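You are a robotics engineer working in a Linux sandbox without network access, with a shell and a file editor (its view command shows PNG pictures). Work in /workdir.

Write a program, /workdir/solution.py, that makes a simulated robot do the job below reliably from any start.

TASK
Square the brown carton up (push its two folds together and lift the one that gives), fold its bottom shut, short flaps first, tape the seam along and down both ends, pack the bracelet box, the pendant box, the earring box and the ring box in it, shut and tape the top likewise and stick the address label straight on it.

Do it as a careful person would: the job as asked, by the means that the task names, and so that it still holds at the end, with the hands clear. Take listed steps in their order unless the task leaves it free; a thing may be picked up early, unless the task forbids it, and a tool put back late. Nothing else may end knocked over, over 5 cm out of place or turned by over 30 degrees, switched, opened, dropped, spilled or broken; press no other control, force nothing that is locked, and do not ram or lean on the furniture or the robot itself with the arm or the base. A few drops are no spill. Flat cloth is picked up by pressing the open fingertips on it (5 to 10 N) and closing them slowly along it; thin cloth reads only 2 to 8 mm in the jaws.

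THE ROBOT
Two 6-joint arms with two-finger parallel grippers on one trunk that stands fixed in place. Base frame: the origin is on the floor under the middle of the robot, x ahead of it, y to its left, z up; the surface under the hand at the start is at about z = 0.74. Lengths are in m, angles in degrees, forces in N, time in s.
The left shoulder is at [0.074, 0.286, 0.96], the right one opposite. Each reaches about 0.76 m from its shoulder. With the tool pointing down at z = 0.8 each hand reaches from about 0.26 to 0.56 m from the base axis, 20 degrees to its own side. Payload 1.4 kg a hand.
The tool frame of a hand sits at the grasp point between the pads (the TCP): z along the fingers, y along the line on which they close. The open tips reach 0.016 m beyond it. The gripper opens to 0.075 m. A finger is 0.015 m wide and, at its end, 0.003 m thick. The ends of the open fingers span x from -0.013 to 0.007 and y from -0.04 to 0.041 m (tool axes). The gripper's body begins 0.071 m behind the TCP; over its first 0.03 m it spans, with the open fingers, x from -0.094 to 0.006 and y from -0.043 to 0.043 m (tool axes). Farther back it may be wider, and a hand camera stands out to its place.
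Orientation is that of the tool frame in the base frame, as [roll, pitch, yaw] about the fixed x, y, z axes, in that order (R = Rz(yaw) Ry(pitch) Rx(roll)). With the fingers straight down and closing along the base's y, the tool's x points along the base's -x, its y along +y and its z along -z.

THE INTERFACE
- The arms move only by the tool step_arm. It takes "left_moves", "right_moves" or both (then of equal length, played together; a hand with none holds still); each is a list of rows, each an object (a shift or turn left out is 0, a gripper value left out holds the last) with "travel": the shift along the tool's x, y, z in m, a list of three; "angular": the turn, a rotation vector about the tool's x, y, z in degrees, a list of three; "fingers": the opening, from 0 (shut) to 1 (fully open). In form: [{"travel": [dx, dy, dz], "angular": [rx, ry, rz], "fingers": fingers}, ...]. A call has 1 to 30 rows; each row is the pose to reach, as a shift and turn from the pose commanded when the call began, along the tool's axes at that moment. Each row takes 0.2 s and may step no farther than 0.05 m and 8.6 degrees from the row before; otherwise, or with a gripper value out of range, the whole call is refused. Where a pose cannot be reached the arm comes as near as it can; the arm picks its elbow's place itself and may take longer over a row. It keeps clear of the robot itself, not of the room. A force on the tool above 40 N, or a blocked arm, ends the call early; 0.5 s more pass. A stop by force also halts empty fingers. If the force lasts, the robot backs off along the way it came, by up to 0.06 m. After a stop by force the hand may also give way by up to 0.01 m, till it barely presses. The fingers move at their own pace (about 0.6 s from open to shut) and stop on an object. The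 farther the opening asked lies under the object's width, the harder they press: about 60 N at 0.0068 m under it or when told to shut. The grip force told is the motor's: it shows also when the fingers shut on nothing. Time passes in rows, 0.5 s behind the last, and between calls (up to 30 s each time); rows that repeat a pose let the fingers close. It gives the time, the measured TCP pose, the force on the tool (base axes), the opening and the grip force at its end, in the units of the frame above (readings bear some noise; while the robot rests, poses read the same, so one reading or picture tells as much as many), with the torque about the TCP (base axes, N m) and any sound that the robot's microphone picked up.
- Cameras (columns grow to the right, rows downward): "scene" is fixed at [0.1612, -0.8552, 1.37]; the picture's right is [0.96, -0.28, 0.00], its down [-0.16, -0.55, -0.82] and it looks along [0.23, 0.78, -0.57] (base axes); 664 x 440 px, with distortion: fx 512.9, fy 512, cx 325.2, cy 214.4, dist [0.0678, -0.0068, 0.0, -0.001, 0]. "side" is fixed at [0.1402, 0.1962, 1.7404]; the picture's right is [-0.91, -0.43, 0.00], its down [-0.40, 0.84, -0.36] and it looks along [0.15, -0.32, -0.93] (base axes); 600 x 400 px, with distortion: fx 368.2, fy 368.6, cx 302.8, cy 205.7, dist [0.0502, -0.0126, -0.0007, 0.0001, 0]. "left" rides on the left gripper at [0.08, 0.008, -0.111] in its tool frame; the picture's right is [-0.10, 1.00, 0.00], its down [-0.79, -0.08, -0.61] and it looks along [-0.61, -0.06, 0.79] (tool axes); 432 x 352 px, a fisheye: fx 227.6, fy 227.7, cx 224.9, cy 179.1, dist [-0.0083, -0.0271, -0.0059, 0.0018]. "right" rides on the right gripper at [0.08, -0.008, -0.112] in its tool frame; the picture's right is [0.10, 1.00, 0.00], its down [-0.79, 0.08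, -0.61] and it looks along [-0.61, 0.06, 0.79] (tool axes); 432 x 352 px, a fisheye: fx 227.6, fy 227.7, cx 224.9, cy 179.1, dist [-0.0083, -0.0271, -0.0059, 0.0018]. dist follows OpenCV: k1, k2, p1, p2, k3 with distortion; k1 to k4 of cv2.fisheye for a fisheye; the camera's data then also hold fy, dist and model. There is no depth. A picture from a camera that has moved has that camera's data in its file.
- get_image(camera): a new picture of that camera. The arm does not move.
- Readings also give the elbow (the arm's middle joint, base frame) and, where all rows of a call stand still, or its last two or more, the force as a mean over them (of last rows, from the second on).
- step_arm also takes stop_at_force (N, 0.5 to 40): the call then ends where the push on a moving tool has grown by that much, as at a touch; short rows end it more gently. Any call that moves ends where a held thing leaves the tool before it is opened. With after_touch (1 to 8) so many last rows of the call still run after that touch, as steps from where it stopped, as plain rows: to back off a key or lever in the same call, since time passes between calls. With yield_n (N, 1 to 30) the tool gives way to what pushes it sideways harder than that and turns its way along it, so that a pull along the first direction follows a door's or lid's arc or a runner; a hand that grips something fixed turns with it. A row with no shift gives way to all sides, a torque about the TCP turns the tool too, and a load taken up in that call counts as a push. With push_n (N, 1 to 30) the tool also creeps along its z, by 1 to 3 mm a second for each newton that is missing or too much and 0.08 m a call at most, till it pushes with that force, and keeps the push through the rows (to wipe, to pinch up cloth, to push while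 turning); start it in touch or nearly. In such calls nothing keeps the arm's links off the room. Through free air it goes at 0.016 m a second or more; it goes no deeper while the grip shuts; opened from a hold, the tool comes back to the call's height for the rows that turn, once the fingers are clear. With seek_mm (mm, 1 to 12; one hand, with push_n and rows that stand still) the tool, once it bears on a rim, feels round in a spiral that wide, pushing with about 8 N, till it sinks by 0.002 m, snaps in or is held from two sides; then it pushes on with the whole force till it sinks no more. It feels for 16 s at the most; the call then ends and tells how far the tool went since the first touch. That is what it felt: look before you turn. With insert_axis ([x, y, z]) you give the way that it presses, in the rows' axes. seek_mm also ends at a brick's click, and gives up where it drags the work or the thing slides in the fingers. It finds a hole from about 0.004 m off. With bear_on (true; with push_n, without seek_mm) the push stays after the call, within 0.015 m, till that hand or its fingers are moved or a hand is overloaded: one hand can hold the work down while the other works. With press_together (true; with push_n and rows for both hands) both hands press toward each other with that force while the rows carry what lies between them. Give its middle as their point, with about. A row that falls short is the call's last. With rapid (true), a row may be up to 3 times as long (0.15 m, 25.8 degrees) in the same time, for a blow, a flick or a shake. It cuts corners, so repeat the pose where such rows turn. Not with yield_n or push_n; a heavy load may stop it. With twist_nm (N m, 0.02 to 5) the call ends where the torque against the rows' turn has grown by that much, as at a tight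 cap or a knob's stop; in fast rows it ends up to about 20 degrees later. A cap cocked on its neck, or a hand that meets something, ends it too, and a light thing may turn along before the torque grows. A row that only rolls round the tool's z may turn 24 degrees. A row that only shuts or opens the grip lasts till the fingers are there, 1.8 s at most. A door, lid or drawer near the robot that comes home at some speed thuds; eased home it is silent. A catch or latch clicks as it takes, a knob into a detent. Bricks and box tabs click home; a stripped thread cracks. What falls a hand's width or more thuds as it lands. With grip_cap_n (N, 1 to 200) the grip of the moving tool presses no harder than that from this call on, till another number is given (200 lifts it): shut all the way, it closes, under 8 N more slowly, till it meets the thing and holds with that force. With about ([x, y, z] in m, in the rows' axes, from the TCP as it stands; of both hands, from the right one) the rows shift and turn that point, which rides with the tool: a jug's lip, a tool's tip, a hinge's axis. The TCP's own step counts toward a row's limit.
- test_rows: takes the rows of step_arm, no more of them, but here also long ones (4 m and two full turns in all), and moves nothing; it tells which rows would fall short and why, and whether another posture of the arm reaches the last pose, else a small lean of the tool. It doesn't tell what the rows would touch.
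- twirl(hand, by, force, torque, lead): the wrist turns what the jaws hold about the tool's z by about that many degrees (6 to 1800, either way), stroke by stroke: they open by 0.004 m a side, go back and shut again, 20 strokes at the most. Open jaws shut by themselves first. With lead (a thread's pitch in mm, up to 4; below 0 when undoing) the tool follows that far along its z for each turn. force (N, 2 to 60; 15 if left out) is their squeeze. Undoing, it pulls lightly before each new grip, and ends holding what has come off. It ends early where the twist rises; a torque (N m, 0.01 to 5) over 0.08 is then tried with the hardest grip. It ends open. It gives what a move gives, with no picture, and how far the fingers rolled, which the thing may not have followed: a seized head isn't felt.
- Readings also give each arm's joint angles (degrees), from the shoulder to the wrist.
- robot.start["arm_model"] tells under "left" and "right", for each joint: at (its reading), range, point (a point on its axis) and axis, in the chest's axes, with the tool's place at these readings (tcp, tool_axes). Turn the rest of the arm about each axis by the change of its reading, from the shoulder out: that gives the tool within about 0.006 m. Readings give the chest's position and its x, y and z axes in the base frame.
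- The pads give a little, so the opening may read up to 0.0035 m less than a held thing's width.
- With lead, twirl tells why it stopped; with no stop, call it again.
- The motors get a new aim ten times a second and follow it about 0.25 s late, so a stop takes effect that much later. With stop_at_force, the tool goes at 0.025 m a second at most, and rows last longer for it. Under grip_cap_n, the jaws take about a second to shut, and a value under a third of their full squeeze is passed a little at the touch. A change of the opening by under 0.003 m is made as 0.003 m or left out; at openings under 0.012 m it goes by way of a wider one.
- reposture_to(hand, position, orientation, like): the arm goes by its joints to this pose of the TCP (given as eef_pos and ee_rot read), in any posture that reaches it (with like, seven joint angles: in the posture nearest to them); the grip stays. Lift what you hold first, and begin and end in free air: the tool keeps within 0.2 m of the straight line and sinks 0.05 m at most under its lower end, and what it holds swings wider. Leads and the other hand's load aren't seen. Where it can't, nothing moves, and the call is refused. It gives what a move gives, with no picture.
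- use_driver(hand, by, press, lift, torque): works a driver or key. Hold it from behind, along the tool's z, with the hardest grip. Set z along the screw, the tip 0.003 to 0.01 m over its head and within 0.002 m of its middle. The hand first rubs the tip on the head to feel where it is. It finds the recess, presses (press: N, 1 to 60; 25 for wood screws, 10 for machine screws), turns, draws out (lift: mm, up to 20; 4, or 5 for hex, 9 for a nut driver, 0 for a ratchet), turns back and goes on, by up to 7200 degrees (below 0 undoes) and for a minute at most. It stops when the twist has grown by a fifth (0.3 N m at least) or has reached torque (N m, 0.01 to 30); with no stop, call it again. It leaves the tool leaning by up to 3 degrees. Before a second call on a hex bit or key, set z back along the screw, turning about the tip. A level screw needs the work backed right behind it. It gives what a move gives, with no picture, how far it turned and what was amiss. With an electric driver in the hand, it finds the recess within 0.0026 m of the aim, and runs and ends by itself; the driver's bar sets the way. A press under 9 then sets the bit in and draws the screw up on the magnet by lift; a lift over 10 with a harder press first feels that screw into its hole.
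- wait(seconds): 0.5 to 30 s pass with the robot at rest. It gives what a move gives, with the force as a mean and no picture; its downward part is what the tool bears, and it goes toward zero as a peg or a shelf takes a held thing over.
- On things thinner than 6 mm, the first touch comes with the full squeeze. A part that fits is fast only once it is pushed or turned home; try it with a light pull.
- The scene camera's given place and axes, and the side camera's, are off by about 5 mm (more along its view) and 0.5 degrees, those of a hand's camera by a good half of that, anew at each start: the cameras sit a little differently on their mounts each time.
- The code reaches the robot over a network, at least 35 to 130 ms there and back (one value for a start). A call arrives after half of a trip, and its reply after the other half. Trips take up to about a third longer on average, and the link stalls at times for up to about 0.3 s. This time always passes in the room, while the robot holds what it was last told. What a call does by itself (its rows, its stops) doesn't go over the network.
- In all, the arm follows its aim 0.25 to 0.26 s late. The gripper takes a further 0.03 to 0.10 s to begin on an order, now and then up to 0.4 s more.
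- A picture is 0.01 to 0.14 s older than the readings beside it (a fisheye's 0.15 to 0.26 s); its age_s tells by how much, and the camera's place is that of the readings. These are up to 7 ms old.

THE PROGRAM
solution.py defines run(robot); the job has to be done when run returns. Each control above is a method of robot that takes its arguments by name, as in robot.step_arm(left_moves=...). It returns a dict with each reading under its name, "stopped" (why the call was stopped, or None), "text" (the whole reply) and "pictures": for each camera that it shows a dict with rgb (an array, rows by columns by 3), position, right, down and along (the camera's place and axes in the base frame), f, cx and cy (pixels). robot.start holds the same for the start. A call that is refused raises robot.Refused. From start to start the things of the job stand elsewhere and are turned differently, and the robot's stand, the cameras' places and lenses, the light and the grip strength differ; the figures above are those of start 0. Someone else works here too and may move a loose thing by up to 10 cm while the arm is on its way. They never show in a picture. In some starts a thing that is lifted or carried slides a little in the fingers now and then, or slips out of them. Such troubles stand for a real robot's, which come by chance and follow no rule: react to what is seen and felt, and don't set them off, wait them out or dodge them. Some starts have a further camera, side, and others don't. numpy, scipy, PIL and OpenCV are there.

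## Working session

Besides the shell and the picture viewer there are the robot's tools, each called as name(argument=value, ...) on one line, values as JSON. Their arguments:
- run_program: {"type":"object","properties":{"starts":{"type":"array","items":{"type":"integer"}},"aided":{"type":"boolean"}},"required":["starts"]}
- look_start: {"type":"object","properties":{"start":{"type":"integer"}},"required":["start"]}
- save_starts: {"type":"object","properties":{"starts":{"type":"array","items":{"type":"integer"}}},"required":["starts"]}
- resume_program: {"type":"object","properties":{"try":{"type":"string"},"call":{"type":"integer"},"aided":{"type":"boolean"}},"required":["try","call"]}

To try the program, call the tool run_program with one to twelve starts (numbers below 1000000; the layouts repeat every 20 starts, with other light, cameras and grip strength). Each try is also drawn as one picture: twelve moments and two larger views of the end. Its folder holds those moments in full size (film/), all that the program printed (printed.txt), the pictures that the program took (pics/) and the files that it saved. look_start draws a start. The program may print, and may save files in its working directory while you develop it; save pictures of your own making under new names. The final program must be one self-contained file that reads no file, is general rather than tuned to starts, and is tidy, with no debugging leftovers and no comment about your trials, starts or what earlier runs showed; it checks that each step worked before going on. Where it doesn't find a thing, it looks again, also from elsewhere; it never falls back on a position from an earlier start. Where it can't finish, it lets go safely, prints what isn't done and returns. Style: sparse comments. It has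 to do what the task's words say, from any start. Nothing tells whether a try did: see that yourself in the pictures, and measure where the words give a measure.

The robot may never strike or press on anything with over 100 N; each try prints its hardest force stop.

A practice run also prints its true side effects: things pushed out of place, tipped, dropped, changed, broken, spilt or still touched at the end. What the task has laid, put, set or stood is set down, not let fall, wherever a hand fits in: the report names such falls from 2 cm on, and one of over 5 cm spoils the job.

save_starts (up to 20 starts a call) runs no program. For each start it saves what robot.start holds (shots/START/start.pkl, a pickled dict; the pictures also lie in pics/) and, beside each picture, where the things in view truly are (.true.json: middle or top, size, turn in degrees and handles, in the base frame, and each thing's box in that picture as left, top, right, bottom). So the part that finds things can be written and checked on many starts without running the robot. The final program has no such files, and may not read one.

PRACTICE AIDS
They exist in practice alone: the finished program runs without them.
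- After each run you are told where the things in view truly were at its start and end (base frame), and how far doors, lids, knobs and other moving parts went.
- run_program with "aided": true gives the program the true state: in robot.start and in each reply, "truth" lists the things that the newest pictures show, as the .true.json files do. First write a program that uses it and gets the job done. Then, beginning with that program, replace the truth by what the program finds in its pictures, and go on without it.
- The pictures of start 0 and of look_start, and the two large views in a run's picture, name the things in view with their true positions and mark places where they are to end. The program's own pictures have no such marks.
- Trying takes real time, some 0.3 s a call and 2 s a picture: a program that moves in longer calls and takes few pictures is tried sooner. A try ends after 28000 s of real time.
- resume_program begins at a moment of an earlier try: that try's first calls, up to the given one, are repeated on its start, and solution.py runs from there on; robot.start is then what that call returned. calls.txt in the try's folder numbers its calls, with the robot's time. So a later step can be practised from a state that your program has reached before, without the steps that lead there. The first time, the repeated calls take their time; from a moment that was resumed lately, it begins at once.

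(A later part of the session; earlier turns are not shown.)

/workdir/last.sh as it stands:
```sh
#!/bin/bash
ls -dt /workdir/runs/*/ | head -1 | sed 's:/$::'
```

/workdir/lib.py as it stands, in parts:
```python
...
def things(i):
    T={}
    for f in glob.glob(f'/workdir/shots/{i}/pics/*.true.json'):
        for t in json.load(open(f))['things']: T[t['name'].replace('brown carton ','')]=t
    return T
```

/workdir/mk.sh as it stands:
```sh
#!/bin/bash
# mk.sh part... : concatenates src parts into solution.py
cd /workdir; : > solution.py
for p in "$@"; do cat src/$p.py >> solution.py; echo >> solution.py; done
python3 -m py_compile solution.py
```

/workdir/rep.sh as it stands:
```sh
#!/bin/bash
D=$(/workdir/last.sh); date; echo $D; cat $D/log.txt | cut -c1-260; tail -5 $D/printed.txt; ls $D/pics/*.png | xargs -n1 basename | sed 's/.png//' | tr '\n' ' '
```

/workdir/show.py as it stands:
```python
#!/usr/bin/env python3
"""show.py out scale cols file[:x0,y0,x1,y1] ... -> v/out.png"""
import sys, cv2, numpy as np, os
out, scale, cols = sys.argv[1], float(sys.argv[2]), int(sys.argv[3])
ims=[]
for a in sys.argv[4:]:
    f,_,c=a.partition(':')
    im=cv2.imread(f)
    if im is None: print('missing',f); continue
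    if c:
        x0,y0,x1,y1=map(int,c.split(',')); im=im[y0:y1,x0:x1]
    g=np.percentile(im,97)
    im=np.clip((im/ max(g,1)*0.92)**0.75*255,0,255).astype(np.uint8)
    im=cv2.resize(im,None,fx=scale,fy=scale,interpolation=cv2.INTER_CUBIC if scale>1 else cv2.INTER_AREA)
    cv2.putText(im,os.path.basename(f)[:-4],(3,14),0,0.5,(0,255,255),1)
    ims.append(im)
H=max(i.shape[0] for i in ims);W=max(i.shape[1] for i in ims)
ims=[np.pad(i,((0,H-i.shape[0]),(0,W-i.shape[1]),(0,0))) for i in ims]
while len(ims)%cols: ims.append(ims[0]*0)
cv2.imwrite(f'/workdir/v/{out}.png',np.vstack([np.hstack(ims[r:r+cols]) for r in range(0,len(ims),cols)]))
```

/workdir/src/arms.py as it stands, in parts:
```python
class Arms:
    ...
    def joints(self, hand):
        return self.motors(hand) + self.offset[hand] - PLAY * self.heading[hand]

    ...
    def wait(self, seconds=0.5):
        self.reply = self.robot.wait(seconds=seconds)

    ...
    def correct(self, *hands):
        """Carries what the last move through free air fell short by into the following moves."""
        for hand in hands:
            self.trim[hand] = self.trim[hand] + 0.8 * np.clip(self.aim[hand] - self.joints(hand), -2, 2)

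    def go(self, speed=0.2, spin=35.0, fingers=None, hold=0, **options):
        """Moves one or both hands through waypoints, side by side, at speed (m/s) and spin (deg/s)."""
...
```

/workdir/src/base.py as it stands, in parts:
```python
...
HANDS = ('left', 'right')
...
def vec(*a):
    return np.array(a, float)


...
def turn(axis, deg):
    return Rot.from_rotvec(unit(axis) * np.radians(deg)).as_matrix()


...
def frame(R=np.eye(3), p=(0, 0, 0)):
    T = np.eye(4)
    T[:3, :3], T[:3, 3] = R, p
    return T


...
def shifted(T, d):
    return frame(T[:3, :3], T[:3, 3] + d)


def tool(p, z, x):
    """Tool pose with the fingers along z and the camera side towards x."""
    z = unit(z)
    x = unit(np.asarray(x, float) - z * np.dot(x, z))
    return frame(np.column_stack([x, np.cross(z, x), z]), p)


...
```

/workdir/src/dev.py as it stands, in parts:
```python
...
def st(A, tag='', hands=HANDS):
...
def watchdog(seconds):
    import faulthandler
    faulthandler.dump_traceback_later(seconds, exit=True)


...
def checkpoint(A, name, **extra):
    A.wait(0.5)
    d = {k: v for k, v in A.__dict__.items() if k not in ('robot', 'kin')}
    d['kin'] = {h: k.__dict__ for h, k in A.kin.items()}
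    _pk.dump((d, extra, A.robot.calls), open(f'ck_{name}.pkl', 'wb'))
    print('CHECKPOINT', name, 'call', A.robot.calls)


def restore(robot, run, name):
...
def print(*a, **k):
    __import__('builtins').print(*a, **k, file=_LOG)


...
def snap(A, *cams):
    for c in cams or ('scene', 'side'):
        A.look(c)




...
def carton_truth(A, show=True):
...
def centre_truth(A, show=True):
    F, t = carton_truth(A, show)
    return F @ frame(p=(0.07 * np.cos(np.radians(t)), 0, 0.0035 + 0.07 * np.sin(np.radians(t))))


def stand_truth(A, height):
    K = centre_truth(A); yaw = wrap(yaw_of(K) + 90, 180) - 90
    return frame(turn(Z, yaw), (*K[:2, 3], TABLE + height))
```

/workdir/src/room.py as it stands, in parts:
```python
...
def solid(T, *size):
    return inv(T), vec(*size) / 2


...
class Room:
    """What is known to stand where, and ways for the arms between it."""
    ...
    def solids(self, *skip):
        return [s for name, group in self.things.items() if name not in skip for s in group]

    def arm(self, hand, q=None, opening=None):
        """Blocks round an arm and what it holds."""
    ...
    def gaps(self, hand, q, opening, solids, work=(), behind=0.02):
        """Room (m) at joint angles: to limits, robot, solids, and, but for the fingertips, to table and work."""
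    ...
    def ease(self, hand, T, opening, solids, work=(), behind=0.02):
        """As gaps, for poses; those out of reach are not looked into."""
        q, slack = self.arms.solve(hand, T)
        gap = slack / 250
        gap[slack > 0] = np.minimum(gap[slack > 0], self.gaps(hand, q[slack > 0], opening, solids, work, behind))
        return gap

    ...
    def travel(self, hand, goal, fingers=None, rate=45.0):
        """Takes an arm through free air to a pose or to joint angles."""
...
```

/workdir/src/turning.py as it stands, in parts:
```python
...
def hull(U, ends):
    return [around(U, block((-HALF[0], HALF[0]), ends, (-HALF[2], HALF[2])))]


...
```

```bash
cd /workdir; ./rep.sh
```

```text
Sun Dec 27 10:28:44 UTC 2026
/workdir/runs/038_start17
    carton c[ 0.487 -0.122  0.814] rpy[ -0.1   0.1 -87.7] skew 54 bot[-0.1, 1.4, -1.1, 0.1] top[nan, nan, 0.0, 0.0] n10 err0.7
    carton c[ 0.487 -0.121  0.814] rpy[ -0.1  -0.  -87.2] skew 135 bot[-0.0, 1.4, -1.1, 0.1] top[0.0, -0.0, nan, nan] n10 err0.6
    carton c[ 0.487 -0.121  0.814] rpy[ -0.1  -0.  -87.3] skew 92 bot[-0.1, 1.3, -1.1, 0.1] top[nan, -0.0, 0.0, nan] n10 err0.6
    carton c[ 0.484 -0.122  0.814] rpy[ -0.    0.  -86.4] skew 89 bot[-0.0, 1.3, -1.1, 0.1] top[nan, -0.0, 0.0, nan] n10 err0.5
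   route left 3 15 -0.004 [0.032 0.032]
   route right 2 1 -0.02 [0.032 0.032]
CHECKPOINT side call 80
    carton c[ 0.484 -0.122  0.814] rpy[ -0.    0.  -86.3] skew 89 bot[-0.0, 1.3, -1.1, 0.1] top[nan, -0.0, 0.0, nan] n9 err0.5
stand_up left 0.02 [[ 0.766   0.6428  0.    ]
 [ 0.     -0.104   0.0717]]
   route left 4 72 0.0 [0.032 0.009]
[149.8] in stop=None | l p[ 0.381 -0.128  0.884] lag[ 1  1 -2] 0.3d F[-4  4  4] w30.0 | r p[ 0.304 -0.39   0.998] lag[-2 -1  1] 0.2d F[ 4 -1  3] w0.0
    carton c[ 0.484 -0.122  0.814] rpy[ -0.    0.1 -86.4] skew 89 bot[-0.0, 1.3, -1.1, 0.1] top[nan, -0.0, 0.0, -0.0] n11 err0.5
[152.9] grip stop=None | l p[ 0.427 -0.126  0.926] lag[  2   0 -12] 1.7d F[0 1 0] w2.6 | r p[ 0.303 -0.39   0.997] lag[-2 -1  1] 0.2d F[ 4 -1  2] w0.0
    carton c[ 0.499 -0.12   0.832] rpy[-10.1   1.6 -87. ] skew 89 bot[-0.0, 1.3, -5.3, 0.1] top[nan, nan, 0.0, -0.0] n10 err0.6
[156.9] up stop=None | l p[ 0.471 -0.122  0.965] lag[  4   4 -15] 2.7d F[-12   8  -5] w2.6 | r p[ 0.303 -0.39   0.997] lag[-2 -1  1] 0.2d F[3 0 2] w0.0
    carton c[ 0.401 -0.143  0.868] rpy[-88.5   3.8 -70. ] skew 89 bot[-0.0, 1.3, -1.3, 0.1] top[nan, nan, 0.0, -0.0] n10 err0.6
[158.3] down stop=None | l p[ 0.472 -0.127  0.954] lag[  5  -2 -10] 0.8d F[10 -8  5] w2.6 | r p[ 0.303 -0.39   0.997] lag[-3  0  1] 0.2d F[ 4 -1  2] w0.0
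    carton c[ 0.399 -0.141  0.861] rpy[-89.9   1.2 -70.5] skew 84 bot[-0.0, 1.3, -0.3, 0.1] top[nan, -0.0, -0.0, nan] n10 err0.7
   route left 3 5 -0.003 [0.029 0.032]
CHECKPOINT stand call 94
    carton c[ 0.398 -0.14   0.859] rpy[-90.   -0.  -70.5] skew 84 bot[-0.0, 1.3, -0.3, nan] top[1.3, -0.0, nan, nan] n8 err0.3
left (np.float64(0.010833306640238028), 35, 0, 0)
right (np.float64(0.012518475714762814), 25, 20, 0)
   route left 2 1 -0.011 [0.032 0.032]
   route right 2 1 -0.003 [0.032 0.01 ]
[177.9] beside stop=None | l p[ 0.327 -0.021  0.963] lag[ 3  1 -6] 1.6d F[ 0 -1  2] w0.0 | r p[ 0.47  -0.274  0.967] lag[-1 -1 -3] 0.2d F[ 9 -2  2] w0.0
    carton c[ 0.399 -0.14   0.859] rpy[-90.   -0.  -70.6] skew 84 bot[-0.0, 1.3, -0.3, 0.1] top[nan, -0.0, nan, -0.0] n10 err0.3
[180.0] 15 stop=None | l p[ 0.339 -0.054  0.967] lag[ 1  6 -8] 2.1d F[-6 10 -3] w0.0 | r p[ 0.465 -0.24   0.978] lag[ 7 -5  3] 1.9d F[ 9 -3  4] w0.0
    carton c[ 0.391 -0.148  0.859] rpy[-90.1   0.  -63.5] skew 87 bot[-0.0, 5.6, -0.3, 5.5] top[nan, -0.0, nan, -0.0] n10 err0.5
[181.6] 45 stop=None | l p[ 0.342 -0.07   0.949] lag[ -5  15 -10] 4.3d F[-7 12 -2] w0.0 | r p[ 0.466 -0.224  0.967] lag[ 16 -15   8] 4.6d F[-6 -4 -2] w0.0
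    carton c[ 0.391 -0.167  0.859] rpy[-90.    0.  -51.4] skew 88 bot[-0.0, 26.1, -0.3, 11.7] top[nan, -0.0, nan, -0.0] n10 err0.5
[183.2] 75 stop=None | l p[ 0.349 -0.085  0.927] lag[-12  11  -7] 4.5d F[-10  10   1] w0.0 | r p[ 0.453 -0.209  0.943] lag[ 16 -11   7] 4.5d F[ 3 -3  4] w0.0
    carton c[ 0.404 -0.188  0.859] rpy[-90.    0.1 -48.5] skew 91 bot[-0.0, 68.7, -0.3, 14.3] top[nan, -0.0, nan, -0.0] n10 err0.4
[184.8] 105 stop=None | l p[ 0.371 -0.093  0.902] lag[ 0  2 -5] 1.1d F[-1  0  4] w0.0 | r p[ 0.428 -0.205  0.905] lag[ 0 -6 -3] 2.1d F[ 0 -1  2] w0.0
    carton c[ 0.429 -0.216  0.859] rpy[-90.    0.  -52.9] skew 89 bot[-0.0, 41.5, -0.3, 3.5] top[nan, nan, 0.2, -0.0] n10 err0.5
[186.4] 135 stop=None | l p[ 0.375 -0.087  0.885] lag[ 4 -5  0] 1.2d F[ 5 -7  1] w0.0 | r p[ 0.43  -0.21   0.886] lag[ 1  1 -1] 0.5d F[0 1 3] w0.0
    carton c[ 0.43  -0.216  0.859] rpy[-90.    0.1 -53.2] skew 89 bot[-0.0, 41.5, -0.3, 6.1] top[nan, nan, 0.2, -0.0] n10 err0.5
0.023804941882215887
    carton c[ 0.43  -0.216  0.859] rpy[-90.    0.  -53.2] skew 89 bot[-0.0, 41.5, -0.3, 5.7] top[nan, nan, 0.2, -0.0] n10 err0.4
    carton c[ 0.43  -0.217  0.859] rpy[-90.1   0.  -53.6] skew 88 bot[-0.0, 41.5, -0.3, 2.3] top[nan, -0.0, 0.2, nan] n10 err0.5
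CHECKPOINT short call 110
087_scene 088_side 092_side 103_scene 104_side 110_side 120_scene 121_side 127_side 134_scene 135_side 139_scene 140_side 
```

```bash
cd /workdir
cat > src/folding.py <<'E'
def fingertip(S, p, z, x):
    T = S @ tool(p, z, x)
    return shifted(T, -0.016 * T[:3, 2])


def fold_pair(room, S, reach, drop, most, opening, beside):
    """Folds two facing flaps at once; their creases lie at x = -reach and reach, drop below the origin of S."""
    arms = room.arms
    angles = np.r_[-20, -20, np.linspace(0, most, 10)]
    radii = np.r_[0.1, 0.058, np.linspace(0.058, 0.05, len(angles) - 2)]
    paths, forces = {}, {}
    for hand, side in zip(HANDS, (-1, 1)):
        options = []
        for lean in (5, 15, 25, 35):
            for back in (0, 8, 16):
                path = []
                for k, (t, r) in enumerate(zip(np.radians(angles), radii)):
                    p = vec(side * (reach - r * np.sin(t) + 0.008 * np.cos(t)), 0, r * np.cos(t) + 0.004 * np.sin(t) - drop)
                    fade = np.interp(np.degrees(t), (20, 90), (1, 0))
                    R = turn(X, back * fade) @ turn(Y, side * (lean * fade + 30 * (1 - fade)))
                    path.append(fingertip(S, p if k else (side * (reach + 0.03), 0, 0.1), R @ -Z, R @ X * side))
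                gap = room.ease(hand, np.array(path), opening, room.solids('carton') + beside).min()
                options.append((min(gap, 0.012) - back / 3000 + lean / 20000, gap, lean, back, path))
        best = max(options, key=lambda b: b[0]); print(hand, best[:4])
        paths[hand] = best[-1]
        forces[hand] = [S[:3, :3] @ vec(-side * np.cos(t), 0, -np.sin(t)) for t in np.radians(angles)]
    for hand in HANDS:
        room.travel(hand, paths[hand][0], opening)
    arms.go(**{h: p[:2] for h, p in paths.items()}, speed=0.1, hold=1); st(arms, 'beside'); snap(arms, 'side'); carton_truth(arms)
    arms.correct(*HANDS)
    for k in range(3, 12):
        arms.go(**{h: p[k] for h, p in paths.items()}, speed=0.03, hold=1, push={h: 3.0 * f[k] for h, f in forces.items()}); st(arms, str(angles[k])); carton_truth(arms)
    snap(arms); print(min(room.gaps('left', arms.joints('left')[None], opening, room.arm('right'))))
    arms.wait(10); carton_truth(arms)
    arms.go(**{h: [p[8], p[6], shifted(p[6], 0.04 * Z), p[0]] for h, p in paths.items()}, speed=0.08, push=dict(left=0 * Z, right=0 * Z)); snap(arms); carton_truth(arms)


def fold_short_flaps(room, S):
    walls = [solid(S @ frame(p=(0, y, 0)), 0.2, 0.0035, 0.143) for y in (-0.07175, 0.07175)]
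    fold_pair(room, S, 0.10175, 0.004, 135, 0.04, walls)
E
cat > src/x.py <<'E'
def run(robot):
    watchdog(900)
    A,e=restore(robot,'038_start17','stand'); snap(A); room=Room(A); room.things['carton']=hull(centre_truth(A),(-0.12,0.12))
    fold_short_flaps(room,stand_truth(A,0.1675))
    checkpoint(A,'short')
E
./mk.sh base arms vision survey room carton turning folding dev x
```

```text
(no output)
```

resume_program(try="038_start17", call=94, aided=true)

```text
start 17: the program ran to its end; ended at 206 s after 22 calls; force stops 0; side effects: none; picture: runs/039_start17/film.png
truly, at the start (base frame, m): brown carton middle [0.468, -0.131, 0.742], turned -91.0 degrees; bracelet box middle [0.666, -0.05, 0.753], turned 44.0 degrees; brown carton inside top [0.426, -0.131, 0.813], turned -91.0 degrees; pendant box middle [0.543, 0.116, 0.755], turned 130.0 degrees; earring box middle [0.398, 0.126, 0.754], turned -22.0 degrees; ring box middle [0.356, 0.236, 0.759], turned -83.0 degrees; address label middle [0.639, 0.101, 0.815], turned -88.0 degrees; brown carton front bottom flap middle [0.384, -0.13, 0.742], turned to 0.0 degrees (shut 90.0, open 0.0); brown carton left bottom flap middle [0.389, -0.1, 0.748], turned to 0.0 degrees (shut 90.0, open 0.0); brown carton back bottom flap middle [0.382, -0.27, 0.751], turned to 0.0 degrees (shut 90.0, open 0.0); care box middle [0.475, 0.455, 0.755], turned -90.0 degrees; brown carton left wall middle [0.469, -0.101, 0.748], turned to 2.0 degrees (shut 90.0, open 0.0); brown carton right bottom flap middle [0.386, -0.3, 0.744], turned to -0.0 degrees (shut 90.0, open 0.0); brown carton back wall middle [0.466, -0.271, 0.751], turned to 178.0 degrees (shut 90.0, open 0.0); brown carton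 right wall middle [0.466, -0.302, 0.744], turned to 2.0 degrees (shut 90.0, open 0.0); brown carton left top flap middle [0.549, -0.103, 0.748], turned to 0.0 degrees (shut 90.0, open 0.0)
truly, at the end (base frame, m): brown carton middle [0.33, -0.165, 0.859], turned -47.0 degrees; bracelet box middle [0.666, -0.05, 0.753], turned 44.0 degrees; brown carton inside top [0.382, -0.116, 0.901], turned -47.0 degrees; pendant box middle [0.543, 0.116, 0.755], turned 130.0 degrees; earring box middle [0.398, 0.126, 0.754], turned -22.0 degrees; ring box middle [0.356, 0.236, 0.759], turned -83.0 degrees; address label middle [0.639, 0.101, 0.815], turned -88.0 degrees; brown carton left bottom flap middle [0.329, -0.067, 0.939], turned to 6.9 degrees (shut 90.0, open 0.0); brown carton right bottom flap middle [0.462, -0.204, 0.938], turned to 13.8 degrees (shut 90.0, open 0.0); brown carton left wall middle [0.327, -0.063, 0.859], turned to 68.7 degrees (shut 90.0, open 0.0); brown carton front bottom flap middle [0.329, -0.165, 0.943], turned to -1.2 degrees (shut 90.0, open 0.0); brown carton back bottom flap middle [0.466, -0.107, 0.943], turned to -7.0 degrees (shut 90.0, open 0.0); brown carton right wall middle [0.466, -0.212, 0.859], turned to 68.7 degrees (shut 90.0, open 0.0); brown carton back wall middle [0.463, -0.11, 0.859], turned to 111.3 degrees (shut 90.0, open 0.0); brown carton left top flap middle [0.327, -0.063, 0.779], turned to -0.0 degrees (shut 90.0, open 0.0); brown carton right top flap middle [0.465, -0.213, 0.779], turned to -0.8 degrees (shut 90.0, open 0.0)
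truly, parts that move: brown carton front bottom flap turns from 90 (shut) to 0 (open) degrees: 0 at the start, -13.8 to 0 on the way, -1.2 at the end; brown carton left bottom flap turns from 90 (shut) to 0 (open) degrees: 0 at the start, 0 to 19.7 on the way, 6.9 at the end; brown carton back bottom flap turns from 90 (shut) to 0 (open) degrees: 0 at the start, -20.1 to 0 on the way, -7 at the end; brown carton left wall turns from 90 (shut) to 0 (open) degrees: 2 at the start, 2 to 135 on the way, 68.7 at the end; brown carton right bottom flap turns from 90 (shut) to 0 (open) degrees: -0 at the start, -0 to 30.5 on the way, 13.8 at the end; brown carton back wall turns from 90 (shut) to 0 (open) degrees: 178 at the start, 45 to 178 on the way, 111.3 at the end; brown carton right wall turns from 90 (shut) to 0 (open) degrees: 2 at the start, 2 to 135 on the way, 68.7 at the end; brown carton left top flap turns from 90 (shut) to 0 (open) degrees: 0 at the start, 0 to 0 on the way, -0 at the end
```

```bash
cd /workdir; ./rep.sh
```

```text
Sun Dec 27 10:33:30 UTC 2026
/workdir/runs/039_start17
    carton c[ 0.398 -0.14   0.859] rpy[-90.   -0.  -70.5] skew 84 bot[-0.0, 1.3, -0.3, nan] top[1.3, -0.0, nan, nan] n8 err0.3
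    carton c[ 0.398 -0.14   0.859] rpy[-90.   -0.  -70.5] skew 84 bot[-0.0, 1.3, -0.3, nan] top[1.3, -0.0, nan, nan] n8 err0.3
left (0.01375, np.float64(0.024999999999999828), 35, 0)
right (0.009583333333333334, np.float64(0.015587737428556849), 5, 8)
   route left 2 1 -0.008 [0.032 0.032]
   route right 2 1 -0.0 [0.032 0.013]
[177.6] beside stop=None | l p[ 0.357 -0.016  0.964] lag[ 2  1 -6] 1.8d F[-1 -1  4] w39.6 | r p[ 0.441 -0.273  0.971] lag[-1 -2 -2] 0.5d F[ 8 -1  2] w39.9
    carton c[ 0.399 -0.14   0.859] rpy[-90.   -0.  -70.6] skew 84 bot[-0.0, 1.3, -0.3, 0.1] top[nan, -0.0, nan, -0.0] n10 err0.3
[179.7] 15.0 stop=None | l p[ 0.365 -0.039  0.962] lag[  0  11 -10] 3.4d F[-7 12 -4] w39.6 | r p[ 0.434 -0.242  0.975] lag[ 4 -3 -1] 0.9d F[ 9 -3  3] w39.9
    carton c[ 0.397 -0.137  0.859] rpy[-90.   -0.  -69.8] skew 84 bot[-0.0, 12.4, -0.3, 8.5] top[nan, -0.0, nan, -0.0] n10 err0.7
[181.2] 30.0 stop=None | l p[ 0.368 -0.049  0.956] lag[ -3  14 -12] 4.0d F[-7 12 -3] w39.6 | r p[ 0.432 -0.236  0.973] lag[  6 -10   3] 2.8d F[-6 -6 -1] w39.9
    carton c[ 0.37  -0.134  0.859] rpy[-90.    0.  -58.1] skew 72 bot[-0.7, 19.1, -3.7, 10.3] top[nan, -0.0, nan, -0.0] n10 err0.5
[182.6] 45.0 stop=None | l p[ 0.367 -0.055  0.951] lag[-7 20 -8] 5.5d F[-9 13  1] w39.3 | r p[ 0.43  -0.23   0.964] lag[  7 -13   3] 3.8d F[-7 -5  0] w39.9
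    carton c[ 0.37  -0.139  0.859] rpy[-90.1  -0.  -56.6] skew 72 bot[-1.7, 28.6, -7.3, 13.5] top[nan, -0.0, nan, -0.0] n10 err0.6
[184.0] 60.0 stop=None | l p[ 0.368 -0.062  0.939] lag[-10  22  -8] 6.1d F[-10  16   1] w39.6 | r p[ 0.43  -0.232  0.951] lag[  9 -23   2] 6.1d F[-5 -5  1] w39.9
    carton c[ 0.377 -0.129  0.859] rpy[-90.   -0.  -45.9] skew 63 bot[-4.8, 30.2, -13.1, 15.2] top[nan, -0.0, nan, -0.0] n10 err0.5
[185.4] 75.0 stop=None | l p[ 0.367 -0.068  0.93 ] lag[-14  22  -5] 6.3d F[-11  18   3] w39.3 | r p[ 0.434 -0.232  0.942] lag[ 14 -28   7] 7.5d F[-6 -6  4] w39.9
    carton c[ 0.377 -0.123  0.859] rpy[-90.   -0.  -39.9] skew 55 bot[-7.7, 29.9, -16.8, 16.6] top[nan, -0.0, nan, -0.0] n10 err0.7
[186.8] 90.0 stop=None | l p[ 0.366 -0.07   0.926] lag[-15  24   4] 6.0d F[-10  17   7] w39.3 | r p[ 0.44  -0.231  0.939] lag[ 20 -29  18] 8.5d F[-7 -6  9] w39.9
    carton c[ 0.377 -0.121  0.859] rpy[-90.1  -0.1 -38. ] skew 53 bot[-9.0, 30.5, -18.4, 17.6] top[nan, -0.0, nan, -0.0] n10 err0.5
[188.3] 105.0 stop=None | l p[ 0.367 -0.07   0.917] lag[-15  23   9] 5.7d F[ 0  4 17] w38.9 | r p[ 0.449 -0.231  0.927] lag[ 29 -29  19] 9.6d F[ 2 -6 14] w39.9
    carton c[ 0.379 -0.114  0.859] rpy[-90.    0.  -34.7] skew 49 bot[-11.8, 30.0, -20.1, 19.7] top[nan, -0.8, nan, -0.0] n10 err0.6
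[189.7] 120.0 stop=None | l p[ 0.366 -0.071  0.915] lag[-14  19  19] 3.9d F[ 0  2 16] w38.9 | r p[ 0.452 -0.231  0.921] lag[ 31 -25  26] 9.8d F[ 2 -4 17] w39.6
    carton c[ 0.378 -0.112  0.859] rpy[-89.9  -0.  -33.6] skew 48 bot[-11.4, 22.0, -19.2, 17.9] top[nan, -0.8, nan, -0.0] n10 err0.7
[191.1] 135.0 stop=None | l p[ 0.365 -0.071  0.914] lag[-12  12  29] 2.0d F[-4  1 18] w38.9 | r p[ 0.451 -0.233  0.919] lag[ 28 -20  34] 9.0d F[ 3 -3 21] w39.6
    carton c[ 0.377 -0.113  0.859] rpy[-90.   -0.1 -33.4] skew 48 bot[-13.1, 19.2, -17.9, 15.6] top[nan, -0.8, nan, -0.0] n10 err0.6
0.045417923302835214
    carton c[ 0.378 -0.113  0.859] rpy[-90.1  -0.  -33.3] skew 48 bot[-13.8, 18.8, -17.9, 15.3] top[nan, -0.8, nan, -0.0] n10 err0.6
    carton c[ 0.393 -0.112  0.859] rpy[-90.1  -0.  -45.9] skew 69 bot[-1.2, 13.8, -7.0, 6.9] top[nan, -0.8, nan, -0.0] n10 err0.7
CHECKPOINT short call 116
124_scene 125_side 130_side 141_scene 142_side 146_scene 147_side 
```

```bash
cd /workdir; ls runs/039_start17/film; ./show.py a 1.5 2 runs/039_start17/pics/130_side.png:100,60,480,380 runs/039_start17/pics/142_side.png:100,60,480,380 runs/039_start17/pics/141_scene.png:120,40,500,360 runs/039_start17/pics/146_scene.png:120,40,500,360
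```

```text
00_98s.png
01_104s.png
02_124s.png
03_147s.png
04_157s.png
05_165s.png
06_167s.png
07_176s.png
08_187s.png
09_202s.png
10_205s.png
11_206s.png
```

View /workdir/v/a.png

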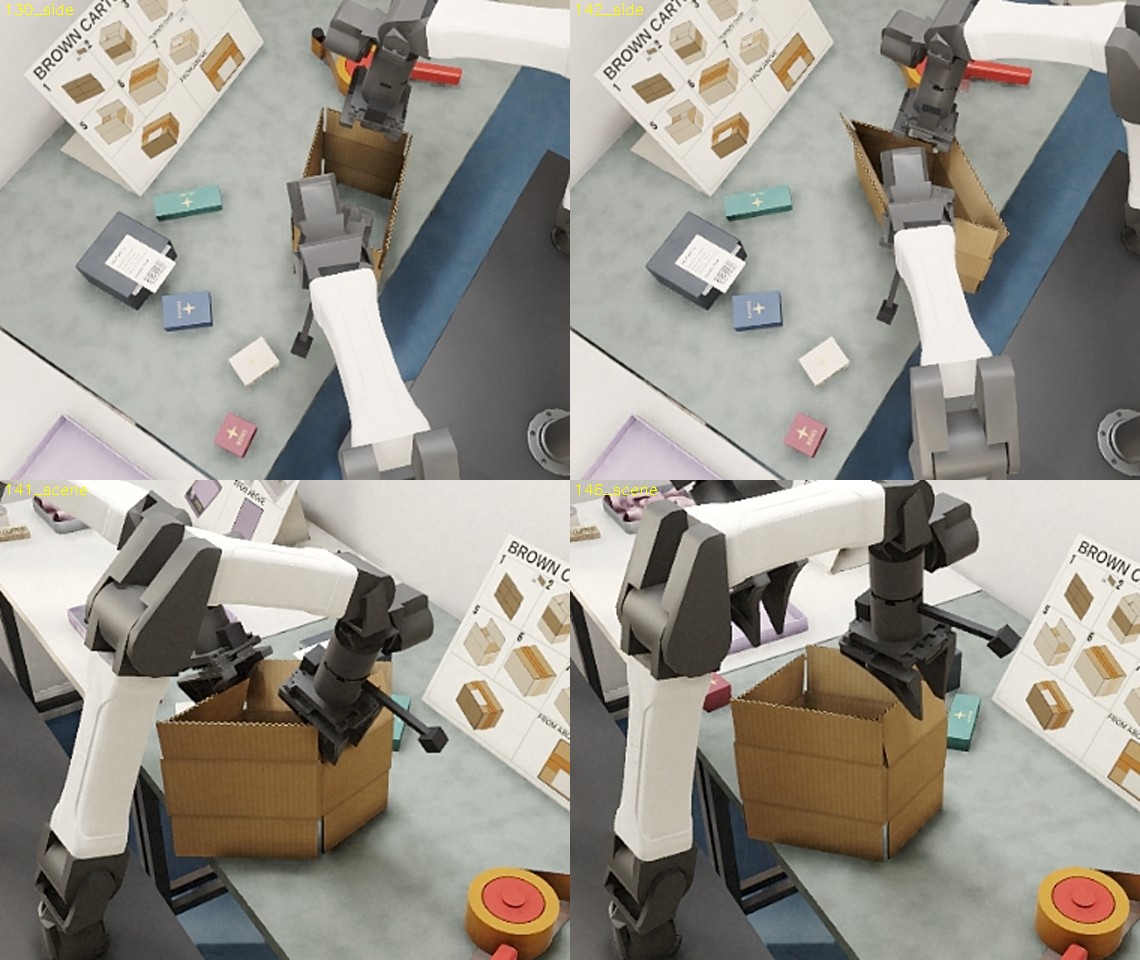

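```bash
cd /workdir; wc -l src/*.py; cat mk.sh rep.sh last.sh
```

```text
  155 src/arms.py
  196 src/base.py
   17 src/carton.py
  129 src/dev.py
   40 src/folding.py
  144 src/room.py
   57 src/survey.py
   55 src/turning.py
  160 src/vision.py
    5 src/x.py
   19 src/y.py
  977 total
#!/bin/bash
# mk.sh part... : concatenates src parts into solution.py
cd /workdir; : > solution.py
for p in "$@"; do cat src/$p.py >> solution.py; echo >> solution.py; done
python3 -m py_compile solution.py
#!/bin/bash
D=$(/workdir/last.sh); date; echo $D; cat $D/log.txt | cut -c1-260; tail -5 $D/printed.txt; ls $D/pics/*.png | xargs -n1 basename | sed 's/.png//' | tr '\n' ' '
#!/bin/bash
ls -dt /workdir/runs/*/ | head -1 | sed 's:/$::'
```

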